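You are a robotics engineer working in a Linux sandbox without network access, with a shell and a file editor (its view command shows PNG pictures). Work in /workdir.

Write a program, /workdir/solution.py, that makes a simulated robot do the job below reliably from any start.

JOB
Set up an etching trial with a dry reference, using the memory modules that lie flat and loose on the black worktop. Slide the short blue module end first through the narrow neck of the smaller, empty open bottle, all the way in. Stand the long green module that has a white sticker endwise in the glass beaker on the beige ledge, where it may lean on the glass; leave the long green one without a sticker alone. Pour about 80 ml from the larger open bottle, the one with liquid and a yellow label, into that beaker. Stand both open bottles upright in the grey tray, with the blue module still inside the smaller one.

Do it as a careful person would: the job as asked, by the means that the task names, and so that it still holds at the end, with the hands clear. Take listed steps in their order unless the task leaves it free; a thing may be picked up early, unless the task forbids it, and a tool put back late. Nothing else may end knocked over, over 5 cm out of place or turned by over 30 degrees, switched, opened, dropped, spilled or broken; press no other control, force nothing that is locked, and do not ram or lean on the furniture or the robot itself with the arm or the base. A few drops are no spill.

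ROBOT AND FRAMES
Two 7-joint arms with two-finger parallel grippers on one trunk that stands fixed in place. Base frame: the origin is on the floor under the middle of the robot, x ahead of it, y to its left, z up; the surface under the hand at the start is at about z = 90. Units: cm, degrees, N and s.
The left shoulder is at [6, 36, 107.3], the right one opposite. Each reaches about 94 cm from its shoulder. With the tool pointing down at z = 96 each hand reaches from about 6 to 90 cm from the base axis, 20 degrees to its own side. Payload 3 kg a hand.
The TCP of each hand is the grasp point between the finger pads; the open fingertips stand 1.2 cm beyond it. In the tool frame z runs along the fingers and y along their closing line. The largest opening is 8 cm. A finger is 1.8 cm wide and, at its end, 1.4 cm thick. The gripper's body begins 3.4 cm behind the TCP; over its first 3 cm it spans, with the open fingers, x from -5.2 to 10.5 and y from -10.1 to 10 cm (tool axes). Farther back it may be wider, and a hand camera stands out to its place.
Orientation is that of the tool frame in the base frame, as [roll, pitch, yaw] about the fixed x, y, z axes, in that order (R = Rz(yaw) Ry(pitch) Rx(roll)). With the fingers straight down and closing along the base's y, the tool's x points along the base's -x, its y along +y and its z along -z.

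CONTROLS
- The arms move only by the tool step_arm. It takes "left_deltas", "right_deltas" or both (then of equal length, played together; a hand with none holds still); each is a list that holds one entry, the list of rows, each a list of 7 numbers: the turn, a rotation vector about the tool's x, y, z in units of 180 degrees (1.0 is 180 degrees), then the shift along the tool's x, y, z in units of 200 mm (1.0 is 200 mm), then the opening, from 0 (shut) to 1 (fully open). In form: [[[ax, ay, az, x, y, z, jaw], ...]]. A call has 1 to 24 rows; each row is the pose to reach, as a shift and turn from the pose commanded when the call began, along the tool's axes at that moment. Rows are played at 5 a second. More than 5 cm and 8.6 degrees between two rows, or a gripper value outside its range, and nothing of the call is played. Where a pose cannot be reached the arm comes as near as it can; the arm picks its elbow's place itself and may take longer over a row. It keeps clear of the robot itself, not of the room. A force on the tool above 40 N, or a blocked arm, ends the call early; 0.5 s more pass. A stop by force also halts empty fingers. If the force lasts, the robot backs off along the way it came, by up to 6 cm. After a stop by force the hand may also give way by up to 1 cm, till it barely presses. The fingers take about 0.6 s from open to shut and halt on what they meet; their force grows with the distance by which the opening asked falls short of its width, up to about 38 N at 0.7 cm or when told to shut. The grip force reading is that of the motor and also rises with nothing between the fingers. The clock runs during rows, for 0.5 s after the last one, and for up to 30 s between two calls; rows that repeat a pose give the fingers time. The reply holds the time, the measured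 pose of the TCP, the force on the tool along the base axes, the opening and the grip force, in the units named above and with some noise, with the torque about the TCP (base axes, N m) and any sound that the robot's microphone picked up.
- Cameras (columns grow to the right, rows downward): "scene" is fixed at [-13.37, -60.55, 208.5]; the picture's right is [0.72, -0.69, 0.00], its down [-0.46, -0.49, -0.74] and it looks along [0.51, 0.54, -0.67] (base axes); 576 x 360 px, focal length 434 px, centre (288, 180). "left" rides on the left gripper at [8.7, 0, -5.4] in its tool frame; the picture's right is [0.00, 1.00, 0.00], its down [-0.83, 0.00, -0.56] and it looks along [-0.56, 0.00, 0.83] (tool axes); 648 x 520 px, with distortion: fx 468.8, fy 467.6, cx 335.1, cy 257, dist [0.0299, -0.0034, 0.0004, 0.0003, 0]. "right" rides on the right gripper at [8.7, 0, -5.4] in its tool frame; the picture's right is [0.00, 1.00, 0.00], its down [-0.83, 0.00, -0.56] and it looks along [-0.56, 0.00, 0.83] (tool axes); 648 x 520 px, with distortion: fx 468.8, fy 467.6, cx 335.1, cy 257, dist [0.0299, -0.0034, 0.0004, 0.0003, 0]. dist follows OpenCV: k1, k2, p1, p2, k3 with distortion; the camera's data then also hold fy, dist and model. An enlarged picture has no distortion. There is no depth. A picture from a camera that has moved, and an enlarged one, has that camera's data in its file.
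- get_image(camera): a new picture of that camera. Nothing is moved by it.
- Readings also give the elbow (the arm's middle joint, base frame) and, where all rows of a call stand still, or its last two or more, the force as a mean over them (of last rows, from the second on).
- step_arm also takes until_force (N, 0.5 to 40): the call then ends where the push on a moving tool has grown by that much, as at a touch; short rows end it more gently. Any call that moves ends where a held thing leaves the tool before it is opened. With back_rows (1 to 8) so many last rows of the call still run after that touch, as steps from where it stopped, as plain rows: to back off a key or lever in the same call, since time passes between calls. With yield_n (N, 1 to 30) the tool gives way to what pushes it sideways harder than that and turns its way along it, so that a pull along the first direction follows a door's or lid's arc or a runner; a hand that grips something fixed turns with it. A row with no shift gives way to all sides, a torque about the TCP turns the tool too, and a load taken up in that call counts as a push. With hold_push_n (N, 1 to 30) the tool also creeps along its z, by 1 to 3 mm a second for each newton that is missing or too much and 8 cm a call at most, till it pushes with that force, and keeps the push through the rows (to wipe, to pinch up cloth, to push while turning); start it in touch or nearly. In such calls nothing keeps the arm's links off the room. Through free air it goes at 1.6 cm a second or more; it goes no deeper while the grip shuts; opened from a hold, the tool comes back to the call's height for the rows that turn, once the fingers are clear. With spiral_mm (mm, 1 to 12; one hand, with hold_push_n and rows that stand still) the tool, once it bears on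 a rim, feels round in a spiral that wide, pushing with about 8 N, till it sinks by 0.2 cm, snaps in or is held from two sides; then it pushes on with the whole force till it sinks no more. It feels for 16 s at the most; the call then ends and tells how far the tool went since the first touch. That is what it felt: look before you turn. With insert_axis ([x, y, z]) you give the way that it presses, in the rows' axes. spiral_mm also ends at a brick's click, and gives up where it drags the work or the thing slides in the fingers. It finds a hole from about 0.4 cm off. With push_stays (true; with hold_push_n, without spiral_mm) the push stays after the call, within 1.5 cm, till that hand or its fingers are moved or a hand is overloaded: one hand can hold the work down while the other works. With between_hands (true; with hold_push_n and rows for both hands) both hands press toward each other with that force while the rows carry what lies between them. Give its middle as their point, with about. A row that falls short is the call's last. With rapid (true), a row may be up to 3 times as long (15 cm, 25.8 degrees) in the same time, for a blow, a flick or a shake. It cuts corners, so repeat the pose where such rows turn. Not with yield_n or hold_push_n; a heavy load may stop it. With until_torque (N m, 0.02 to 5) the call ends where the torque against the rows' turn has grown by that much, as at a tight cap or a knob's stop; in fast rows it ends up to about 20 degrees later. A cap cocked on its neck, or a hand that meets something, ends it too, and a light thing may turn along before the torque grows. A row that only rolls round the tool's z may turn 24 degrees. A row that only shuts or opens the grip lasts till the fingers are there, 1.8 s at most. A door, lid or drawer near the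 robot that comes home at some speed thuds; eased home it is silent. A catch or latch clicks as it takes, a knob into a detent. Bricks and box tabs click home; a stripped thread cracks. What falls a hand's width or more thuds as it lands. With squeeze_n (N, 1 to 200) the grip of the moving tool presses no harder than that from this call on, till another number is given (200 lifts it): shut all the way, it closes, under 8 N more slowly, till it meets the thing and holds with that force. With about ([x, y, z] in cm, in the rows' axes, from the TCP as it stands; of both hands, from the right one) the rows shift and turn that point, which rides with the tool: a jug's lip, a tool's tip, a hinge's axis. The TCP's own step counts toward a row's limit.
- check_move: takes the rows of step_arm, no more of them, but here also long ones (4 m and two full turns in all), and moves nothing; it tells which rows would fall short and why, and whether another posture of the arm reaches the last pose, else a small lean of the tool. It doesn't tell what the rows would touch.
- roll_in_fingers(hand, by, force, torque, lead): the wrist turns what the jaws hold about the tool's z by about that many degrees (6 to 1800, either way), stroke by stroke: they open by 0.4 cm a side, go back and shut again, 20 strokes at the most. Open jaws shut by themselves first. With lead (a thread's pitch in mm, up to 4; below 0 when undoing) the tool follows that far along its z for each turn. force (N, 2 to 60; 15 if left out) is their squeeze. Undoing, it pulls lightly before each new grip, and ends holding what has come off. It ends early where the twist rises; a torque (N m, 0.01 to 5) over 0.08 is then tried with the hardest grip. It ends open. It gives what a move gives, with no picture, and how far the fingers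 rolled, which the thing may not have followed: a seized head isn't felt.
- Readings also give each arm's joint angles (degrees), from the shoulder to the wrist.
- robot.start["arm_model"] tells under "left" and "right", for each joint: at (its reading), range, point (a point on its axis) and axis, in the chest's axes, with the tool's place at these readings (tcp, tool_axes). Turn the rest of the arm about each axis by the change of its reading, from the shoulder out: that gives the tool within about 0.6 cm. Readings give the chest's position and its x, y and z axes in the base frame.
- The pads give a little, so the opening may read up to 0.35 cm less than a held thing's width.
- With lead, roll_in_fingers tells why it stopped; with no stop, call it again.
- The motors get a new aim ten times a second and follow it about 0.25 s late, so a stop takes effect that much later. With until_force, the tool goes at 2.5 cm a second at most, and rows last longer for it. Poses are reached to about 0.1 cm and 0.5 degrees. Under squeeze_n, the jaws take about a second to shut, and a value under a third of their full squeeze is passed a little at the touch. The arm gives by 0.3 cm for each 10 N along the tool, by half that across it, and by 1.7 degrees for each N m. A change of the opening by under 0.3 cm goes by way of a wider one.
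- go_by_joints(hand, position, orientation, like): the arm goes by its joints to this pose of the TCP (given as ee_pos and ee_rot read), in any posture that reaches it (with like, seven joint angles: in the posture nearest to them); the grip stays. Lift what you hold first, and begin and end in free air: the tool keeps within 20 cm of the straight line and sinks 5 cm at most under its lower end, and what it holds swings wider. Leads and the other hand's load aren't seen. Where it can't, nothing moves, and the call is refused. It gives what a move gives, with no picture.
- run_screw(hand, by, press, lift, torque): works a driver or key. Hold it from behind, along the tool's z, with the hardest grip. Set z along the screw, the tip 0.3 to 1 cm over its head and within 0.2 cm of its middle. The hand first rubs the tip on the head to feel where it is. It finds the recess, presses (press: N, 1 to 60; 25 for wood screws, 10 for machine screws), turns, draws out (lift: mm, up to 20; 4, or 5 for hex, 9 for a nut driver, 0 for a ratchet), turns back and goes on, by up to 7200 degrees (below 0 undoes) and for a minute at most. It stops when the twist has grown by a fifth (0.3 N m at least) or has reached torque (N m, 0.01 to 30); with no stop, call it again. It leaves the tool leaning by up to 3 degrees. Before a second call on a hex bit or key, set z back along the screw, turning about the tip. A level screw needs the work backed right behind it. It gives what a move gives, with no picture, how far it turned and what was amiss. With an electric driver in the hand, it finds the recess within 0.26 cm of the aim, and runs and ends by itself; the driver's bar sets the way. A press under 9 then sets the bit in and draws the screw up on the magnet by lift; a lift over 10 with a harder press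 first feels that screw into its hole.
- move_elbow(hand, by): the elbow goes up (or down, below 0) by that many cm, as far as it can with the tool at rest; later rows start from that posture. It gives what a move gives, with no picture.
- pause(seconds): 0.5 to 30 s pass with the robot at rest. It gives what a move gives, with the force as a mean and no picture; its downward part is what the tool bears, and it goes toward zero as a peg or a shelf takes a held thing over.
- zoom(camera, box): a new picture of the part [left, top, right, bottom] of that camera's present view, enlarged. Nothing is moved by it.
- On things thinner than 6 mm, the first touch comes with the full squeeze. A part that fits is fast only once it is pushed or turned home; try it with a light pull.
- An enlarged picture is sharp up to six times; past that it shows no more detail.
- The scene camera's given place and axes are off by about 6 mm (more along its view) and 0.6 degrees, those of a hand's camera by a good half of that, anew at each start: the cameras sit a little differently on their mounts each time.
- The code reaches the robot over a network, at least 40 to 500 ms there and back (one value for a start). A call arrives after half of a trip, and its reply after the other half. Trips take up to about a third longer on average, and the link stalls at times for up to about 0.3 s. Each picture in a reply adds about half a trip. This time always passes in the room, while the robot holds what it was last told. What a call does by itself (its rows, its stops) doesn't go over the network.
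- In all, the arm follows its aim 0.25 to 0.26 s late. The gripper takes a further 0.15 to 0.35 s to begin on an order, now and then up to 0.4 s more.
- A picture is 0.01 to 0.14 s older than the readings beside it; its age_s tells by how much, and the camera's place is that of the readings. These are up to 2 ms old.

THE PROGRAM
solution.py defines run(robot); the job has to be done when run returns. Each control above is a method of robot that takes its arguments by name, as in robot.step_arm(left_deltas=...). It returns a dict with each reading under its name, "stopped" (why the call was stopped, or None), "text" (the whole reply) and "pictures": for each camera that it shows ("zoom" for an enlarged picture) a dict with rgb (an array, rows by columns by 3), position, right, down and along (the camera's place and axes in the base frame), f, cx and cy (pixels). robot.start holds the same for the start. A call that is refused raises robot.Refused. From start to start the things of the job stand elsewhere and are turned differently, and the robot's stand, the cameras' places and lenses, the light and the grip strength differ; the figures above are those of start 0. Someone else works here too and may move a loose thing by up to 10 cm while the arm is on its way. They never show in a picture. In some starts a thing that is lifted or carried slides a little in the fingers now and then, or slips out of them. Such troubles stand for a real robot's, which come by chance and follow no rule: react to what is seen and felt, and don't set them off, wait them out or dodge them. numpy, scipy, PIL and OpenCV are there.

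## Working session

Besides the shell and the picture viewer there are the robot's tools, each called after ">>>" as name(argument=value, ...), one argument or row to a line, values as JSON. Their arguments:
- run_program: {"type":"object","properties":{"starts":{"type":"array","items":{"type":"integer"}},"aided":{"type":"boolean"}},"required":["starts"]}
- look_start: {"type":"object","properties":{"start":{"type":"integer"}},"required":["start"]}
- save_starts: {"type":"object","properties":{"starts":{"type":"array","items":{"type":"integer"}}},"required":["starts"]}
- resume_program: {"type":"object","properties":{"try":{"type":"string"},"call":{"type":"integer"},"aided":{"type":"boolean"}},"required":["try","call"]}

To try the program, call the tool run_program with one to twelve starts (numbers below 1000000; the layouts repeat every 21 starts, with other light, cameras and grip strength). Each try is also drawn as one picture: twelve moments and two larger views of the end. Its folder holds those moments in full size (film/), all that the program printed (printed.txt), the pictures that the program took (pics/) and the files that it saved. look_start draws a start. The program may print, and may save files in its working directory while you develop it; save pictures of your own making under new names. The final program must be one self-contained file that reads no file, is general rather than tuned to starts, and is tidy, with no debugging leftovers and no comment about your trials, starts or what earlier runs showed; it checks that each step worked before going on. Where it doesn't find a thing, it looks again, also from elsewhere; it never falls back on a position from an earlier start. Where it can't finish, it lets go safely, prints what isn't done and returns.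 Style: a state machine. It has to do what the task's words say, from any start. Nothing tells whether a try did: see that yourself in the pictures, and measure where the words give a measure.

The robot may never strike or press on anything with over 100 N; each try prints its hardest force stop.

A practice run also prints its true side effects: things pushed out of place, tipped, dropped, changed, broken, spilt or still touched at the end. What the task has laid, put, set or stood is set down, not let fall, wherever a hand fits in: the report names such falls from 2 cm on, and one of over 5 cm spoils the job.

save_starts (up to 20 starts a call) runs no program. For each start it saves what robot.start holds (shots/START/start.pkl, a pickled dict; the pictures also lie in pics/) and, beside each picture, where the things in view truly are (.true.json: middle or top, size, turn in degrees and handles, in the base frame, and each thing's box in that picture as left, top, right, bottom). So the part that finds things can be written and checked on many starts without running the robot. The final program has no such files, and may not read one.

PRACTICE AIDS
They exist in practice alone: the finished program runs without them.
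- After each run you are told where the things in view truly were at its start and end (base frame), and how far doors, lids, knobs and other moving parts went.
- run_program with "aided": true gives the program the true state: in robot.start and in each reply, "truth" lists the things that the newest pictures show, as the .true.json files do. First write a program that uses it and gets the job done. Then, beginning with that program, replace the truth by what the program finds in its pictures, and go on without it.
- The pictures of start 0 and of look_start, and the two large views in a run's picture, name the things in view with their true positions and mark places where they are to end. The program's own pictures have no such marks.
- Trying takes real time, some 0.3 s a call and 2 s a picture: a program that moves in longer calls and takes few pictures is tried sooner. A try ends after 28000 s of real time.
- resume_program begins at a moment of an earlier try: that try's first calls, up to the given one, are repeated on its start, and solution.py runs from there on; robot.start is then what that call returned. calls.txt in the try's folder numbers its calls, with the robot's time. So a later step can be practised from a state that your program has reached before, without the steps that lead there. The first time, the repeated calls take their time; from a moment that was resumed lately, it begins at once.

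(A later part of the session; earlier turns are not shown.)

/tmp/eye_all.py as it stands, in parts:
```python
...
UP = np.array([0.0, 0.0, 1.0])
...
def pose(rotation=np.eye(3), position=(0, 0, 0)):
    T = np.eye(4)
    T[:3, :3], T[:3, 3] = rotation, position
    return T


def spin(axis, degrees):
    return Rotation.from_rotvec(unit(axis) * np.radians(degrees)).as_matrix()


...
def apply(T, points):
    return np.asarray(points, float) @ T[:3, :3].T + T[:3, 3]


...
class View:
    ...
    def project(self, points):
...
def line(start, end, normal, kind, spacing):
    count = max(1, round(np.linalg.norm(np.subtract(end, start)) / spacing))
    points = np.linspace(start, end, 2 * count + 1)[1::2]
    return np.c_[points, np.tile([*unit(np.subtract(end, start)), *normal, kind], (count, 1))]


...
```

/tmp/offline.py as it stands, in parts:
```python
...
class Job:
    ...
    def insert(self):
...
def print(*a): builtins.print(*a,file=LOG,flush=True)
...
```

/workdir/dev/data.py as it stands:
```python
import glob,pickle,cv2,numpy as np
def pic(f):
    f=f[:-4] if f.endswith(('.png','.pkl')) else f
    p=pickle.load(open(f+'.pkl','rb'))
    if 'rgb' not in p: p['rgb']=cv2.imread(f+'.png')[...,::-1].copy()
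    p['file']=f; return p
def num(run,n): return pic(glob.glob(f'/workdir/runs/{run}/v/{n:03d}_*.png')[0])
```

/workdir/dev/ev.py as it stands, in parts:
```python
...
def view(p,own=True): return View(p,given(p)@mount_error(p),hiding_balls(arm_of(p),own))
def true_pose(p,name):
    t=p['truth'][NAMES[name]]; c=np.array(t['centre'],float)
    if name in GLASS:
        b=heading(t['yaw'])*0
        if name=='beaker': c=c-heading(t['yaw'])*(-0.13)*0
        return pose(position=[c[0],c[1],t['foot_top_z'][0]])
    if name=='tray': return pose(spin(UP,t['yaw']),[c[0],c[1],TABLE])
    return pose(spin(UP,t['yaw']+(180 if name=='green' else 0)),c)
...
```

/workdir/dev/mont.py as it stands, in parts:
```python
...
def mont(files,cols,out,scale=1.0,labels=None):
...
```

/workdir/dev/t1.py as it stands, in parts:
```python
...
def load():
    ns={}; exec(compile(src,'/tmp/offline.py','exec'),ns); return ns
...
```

View /workdir/viz/a.png

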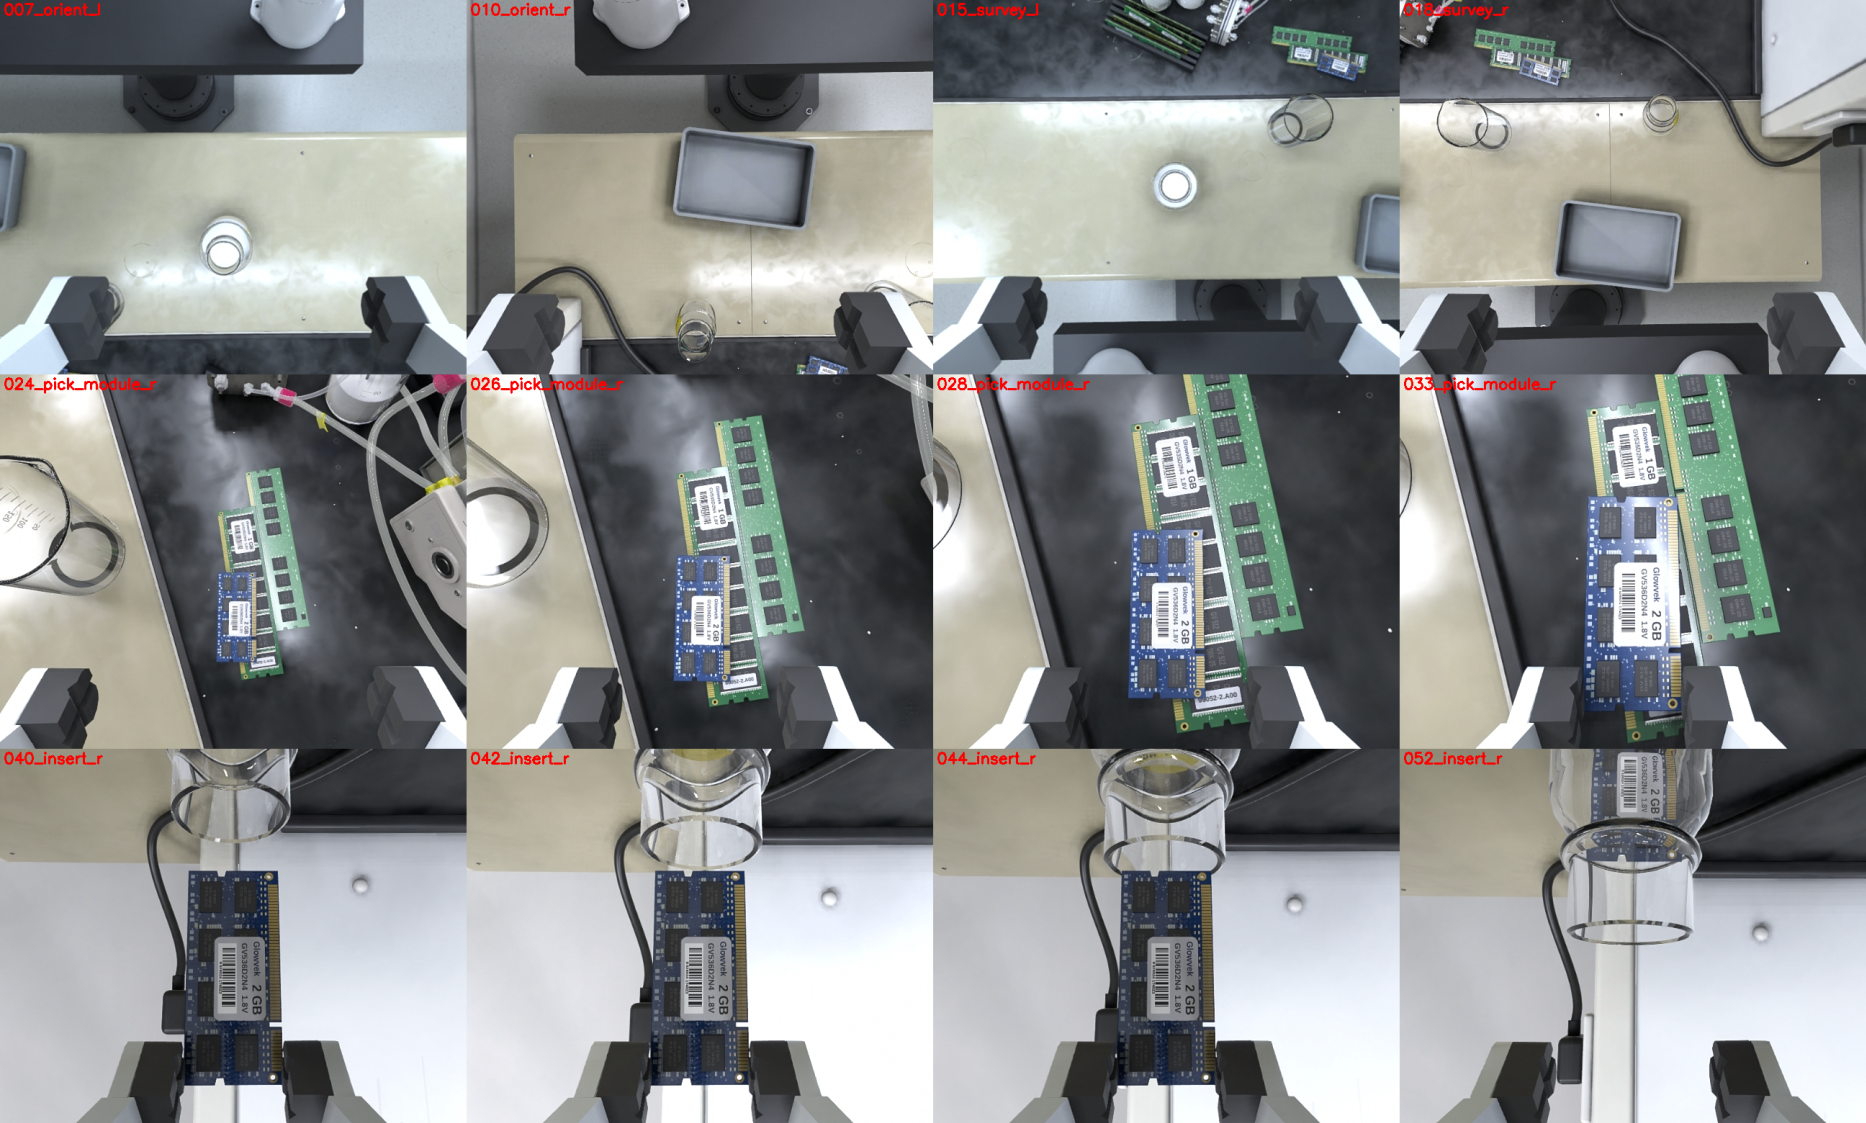

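View /workdir/viz/b.png

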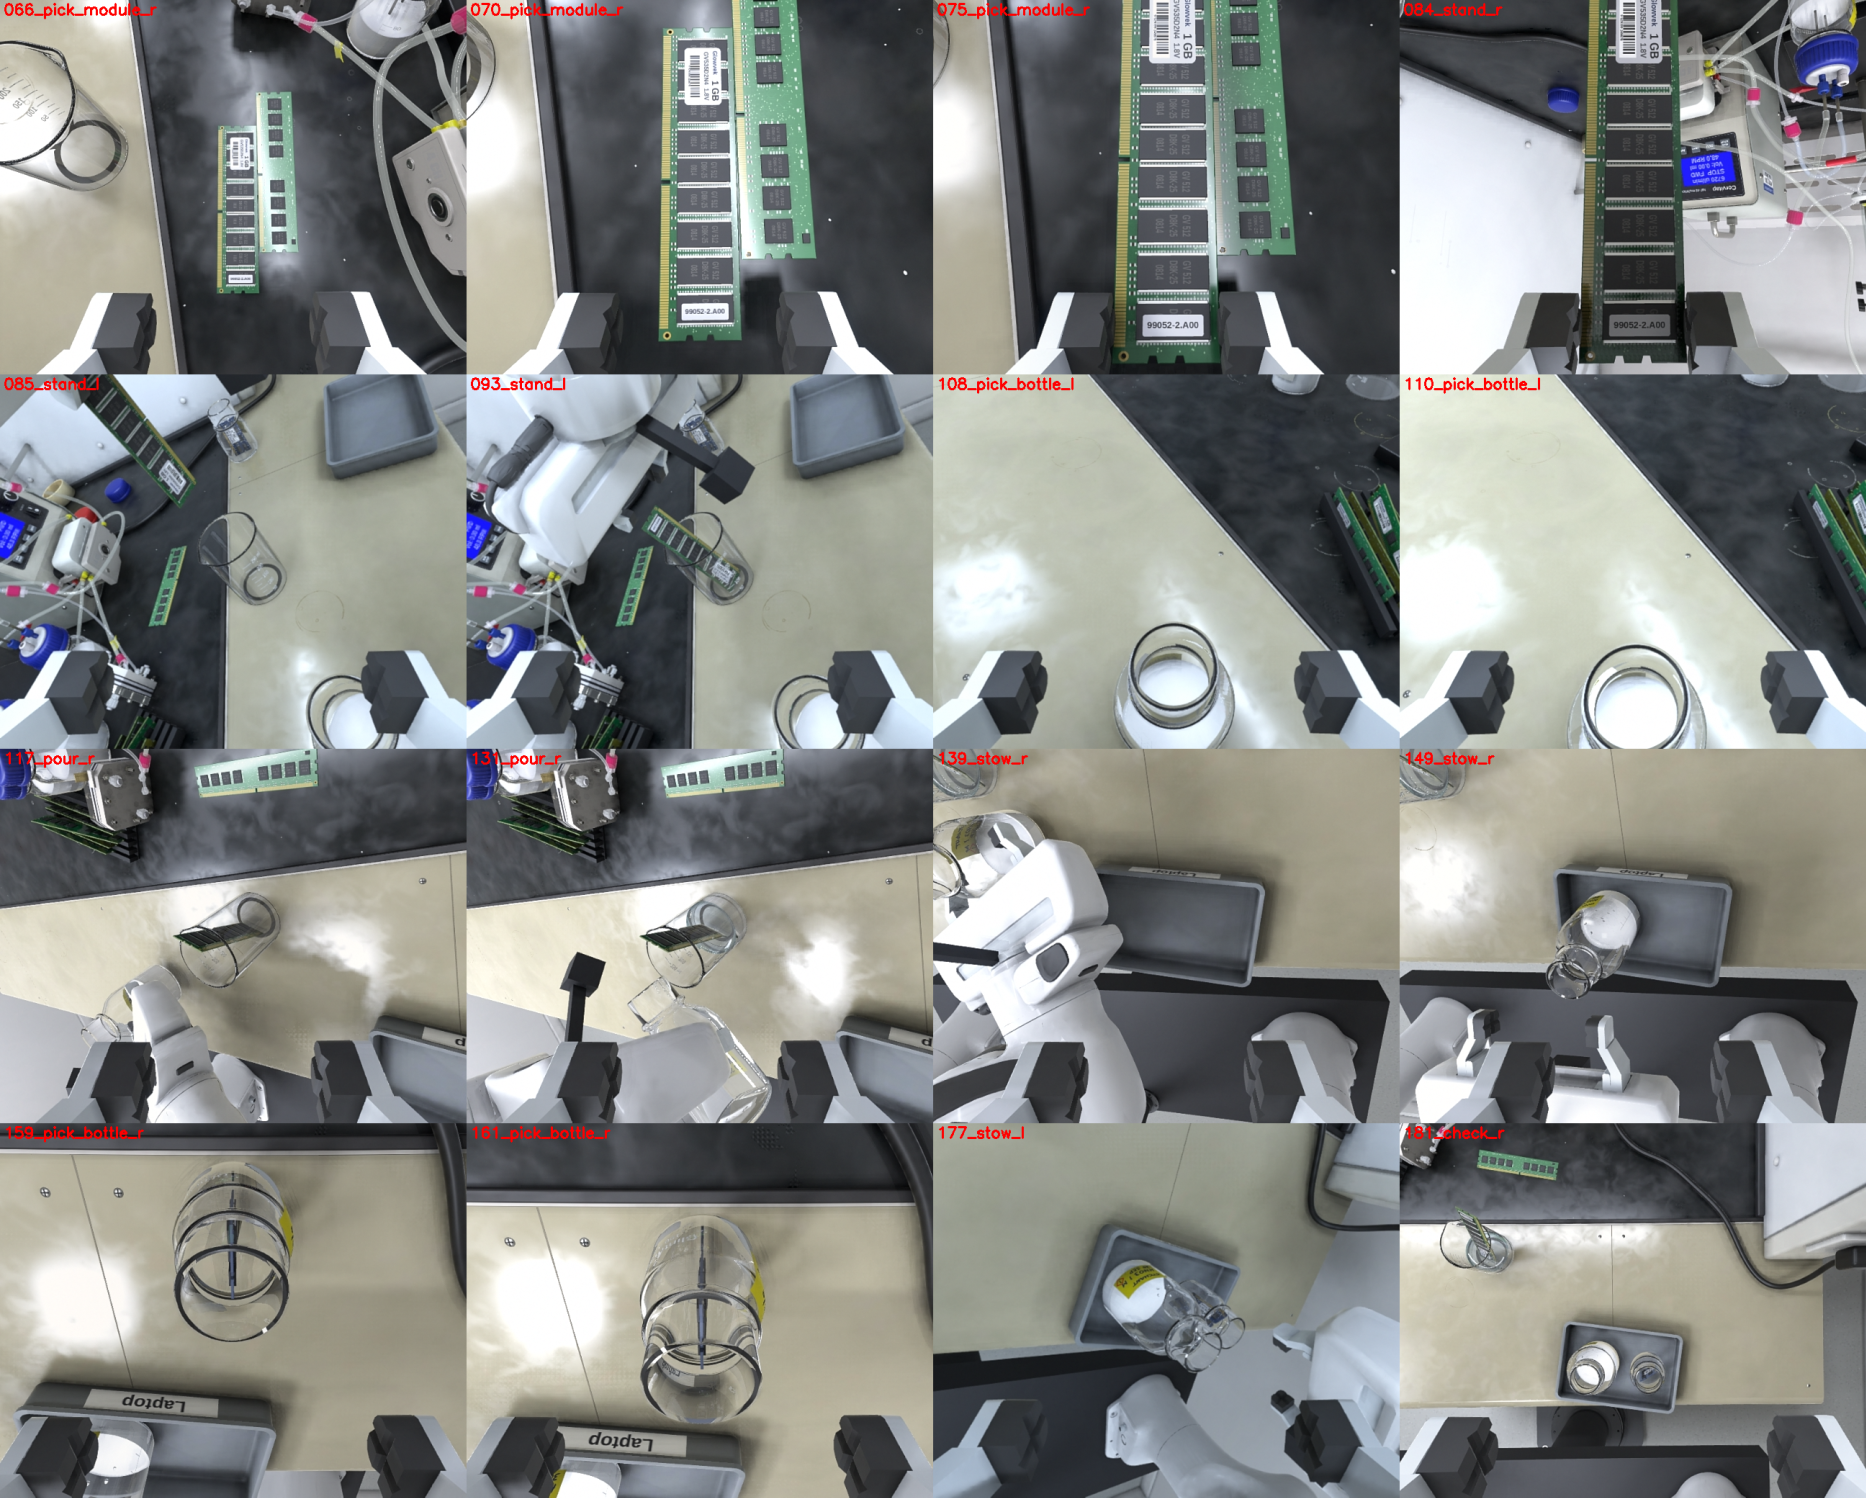

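```bash
cd /workdir; cat > /tmp/tab.py <<'E'
import json,numpy as np
for s in range(21):
    T={}
    for c in ('scene','left','right'):
        t=json.load(open(f'shots/{s}/pics/000_{c}.true.json')); t=t['things'] if isinstance(t,dict) else t
        for x in t:
            if 'centre' in x and 'size' in x:
                n=x['name']
                if n=='memory module':
                    if x['tilt']>45: continue
                    if x['size'][1]<3.1: n='plain'
                T[n]=x
    c=np.array(T['column stand']['centre'][:2])-[98.9,21.9]+[63.2,-43.5]
    f=lambda n:('%5.1f,%5.1f'%tuple(np.array(T[n]['centre'][:2])-c)+('/%4d'%T[n]['yaw'] if n in('laptop tray','memory module','laptop memory module','plain') else '')) if n in T else '   -'
    print('%2d'%s,'%5.1f,%5.1f'%tuple(c),'S',f('sample bottle'),'E',f('etchant bottle'),'B',f('lab beaker'),'T',f('laptop tray'),'g',f('memory module'),'b',f('laptop memory module'),'p',f('plain'))
print(sorted(T))
E
python /tmp/tab.py; ls runs/011_start1 runs/011_start2 runs/012_start6
```

```text
 0  63.2,-43.5 S  -3.0, 18.1 E -14.5, 65.8 B  -4.7, 46.5 T -23.8, 25.3/  82 g   6.9, 39.5/ -99 b   5.4, 37.8/  72 p    -
 1  53.2,-48.5 S -18.1, 26.5 E -21.5, 68.6 B  -8.4, 67.5 T -25.4, 49.3/  89 g   6.9, 39.5/ -99 b   5.4, 37.8/  72 p    -
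 2  53.2,-48.5 S  -6.3, 23.0 E -26.1, 67.8 B -13.1, 60.5 T -23.8, 25.7/  60 g   6.9, 39.5/ -99 b   5.4, 37.8/  72 p    -
 3  53.2,-43.5 S -10.8, 16.4 E -12.5, 64.4 B -11.1, 40.6 T -25.8, 36.6/  87 g   6.9, 39.5/ -99 b   5.4, 37.8/  72 p    -
 4  53.2,-58.5 S -10.8, 39.1 E -25.5, 75.2 B  -4.8, 65.1 T -23.6, 48.5/ -84 g   6.9, 39.5/ -99 b   5.4, 37.8/  72 p    -
 5  58.2,-38.5 S -20.4, 22.7 E -18.7, 75.1 B  -8.2, 46.2 T -23.0, 54.4/ -86 g   6.9, 39.5/ -99 b   5.4, 37.8/  72 p    -
 6  73.2,-48.5 S -21.3,  9.6 E -21.7, 71.2 B  -9.9, 73.5 T -12.4, 43.8/-165 g   6.9, 39.5/ -99 b   5.4, 37.8/  72 p    -
 7  58.2,-43.5 S  -3.6, 23.5 E -15.5, 68.1 B  -4.9, 59.0 T -17.3, 49.6/  93 g   6.9, 39.5/ -99 b   5.4, 37.8/  72 p    -
 8  58.2,-38.5 S -13.3, 19.3 E -20.5, 76.4 B  -6.5, 41.4 T -22.2, 47.8/ -85 g   6.9, 39.5/ -99 b   5.4, 37.8/  72 p    -
 9  53.2,-48.5 S -13.7, 26.1 E -12.6, 65.8 B  -8.8, 39.6 T -23.2, 42.5/ -90 g   6.9, 39.5/ -99 b   5.4, 37.8/  72 p    -
10  58.2,-38.5 S -13.8, 11.5 E -13.5, 73.7 B -22.1, 59.6 T -23.3, 38.8/  79 g   6.9, 39.5/ -99 b   5.4, 37.8/  72 p    -
11  53.2,-38.5 S  -9.2, 44.2 E -15.9, 64.2 B  -5.9, 62.2 T -25.3, 41.3/ 100 g   6.9, 39.5/ -99 b   5.4, 37.8/  72 p    -
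12  53.2,-43.5 S -14.5,  9.9 E -17.4, 71.3 B -21.1, 60.2 T -23.0, 40.0/-108 g   6.9, 39.5/ -99 b   5.4, 37.8/  72 p    -
13  58.2,-43.5 S -14.7, 16.2 E  -9.4, 67.8 B  -7.2, 55.4 T -23.4, 45.3/  71 g   6.9, 39.5/ -99 b   5.4, 37.8/  72 p    -
14  63.2,-43.5 S -19.9, 34.4 E -27.2, 73.6 B  -5.6, 56.4 T -21.1, 53.8/  93 g   6.9, 39.5/ -99 b   5.4, 37.8/  72 p    -
15  58.2,-48.5 S -13.7, 16.6 E  -5.5, 68.0 B -10.1, 42.6 T -24.7, 32.6/  82 g   6.9, 39.5/ -99 b   5.4, 37.8/  72 p    -
16  63.2,-48.5 S  -8.1, 21.2 E -17.3, 63.1 B  -4.6, 62.8 T -22.5, 40.4/ -82 g   6.9, 39.5/ -99 b   5.4, 37.8/  72 p    -
17  58.2,-38.5 S  -4.2, 12.3 E -14.5, 67.2 B  -3.6, 74.0 T -23.0, 45.4/  17 g   6.9, 39.5/ -99 b   5.4, 37.8/  72 p    -
18  58.2,-43.5 S  -7.0, 27.3 E -21.2, 69.7 B  -4.5, 47.3 T -24.6, 31.5/ -83 g   6.9, 39.5/ -99 b   5.4, 37.8/  72 p    -
19  58.2,-43.5 S -16.1, 13.6 E -12.1, 63.3 B  -5.9, 47.4 T -24.5, 39.4/  95 g   6.9, 39.5/ -99 b   5.4, 37.8/  72 p    -
20  53.2,-48.5 S -10.8, 18.5 E -26.1, 77.2 B  -7.3, 57.3 T -23.7, 46.8/ -98 g   6.9, 39.5/ -99 b   5.4, 37.8/  72 p    -
['column stand', 'etchant bottle', 'lab beaker', 'laptop memory module', 'laptop tray', 'luer collar', 'luer socket', 'memory module', 'sample bottle', 'white vent plug']
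runs/011_start1:
beaker_obl.pkl
beaker_obl.png
beaker_top.pkl
beaker_top.png
calls.txt
etchant_obl.pkl
etchant_obl.png
etchant_top.pkl
etchant_top.png
film
film.png
pics
pk_L.pkl
pk_L.png
pk_R.pkl
pk_R.png
printed.txt
solution.py
sv_L.pkl
sv_L.png
sv_R.pkl
sv_R.png
tray.pkl
tray.png

runs/011_start2:
calls.txt
film
film.png
pics
printed.txt
solution.py

runs/012_start6:
calls.txt
film
film.png
log.txt
printed.txt
solution.py
```

```bash
cd /workdir; python -c "import cv2;print(cv2.__version__)"; cat > /tmp/o.py <<'E'
import sys; sys.path.insert(0,'dev')
from ev import *
p=num('013_start0',70); print(p['truth']['plain'])
def ortho(p,T,L,W,s=60,z=.15):
    X,Y=np.meshgrid(np.arange(-L,L,1/s),np.arange(W,-W,-1/s)); v=view(p)
    uv=v.project(apply(T,np.dstack([X,Y,0*X+z]))).astype(np.float32)
    im=cv2.remap(p['rgb'][...,::-1].copy(),uv,None,cv2.INTER_CUBIC)
    for x in range(-int(L),int(L)+1): cv2.line(im,(int((x+L)*s),0),(int((x+L)*s),12),(0,0,255),1); cv2.putText(im,str(x),(int((x+L)*s),24),0,.4,(0,255,255),1)
    for y in range(-int(W),int(W)+1): cv2.line(im,(0,int((W-y)*s)),(12,int((W-y)*s)),(0,0,255),1)
    return im
t=p['truth']['plain']; T=pose(spin(UP,t['yaw']),t['centre'])
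ims=[ortho(num('013_start0',n),T,7.5,2.2,100,.1) for n in (66,117)]
ims.append(ortho(num('013_start0',66),true_pose(num('013_start0',66),'green'),7.5,2.2,100))
mont(ims,1,'viz/a.png')
E
python /tmp/o.py
```

```text
4.12.0
{'name': 'memory module', 'centre': [73.3, -1.3, 90.1], 'size': [13.3, 3.0, 0.2], 'yaw': -99.0, 'tilt': 0, 'foot_top_z': [90.0, 90.2]}
```

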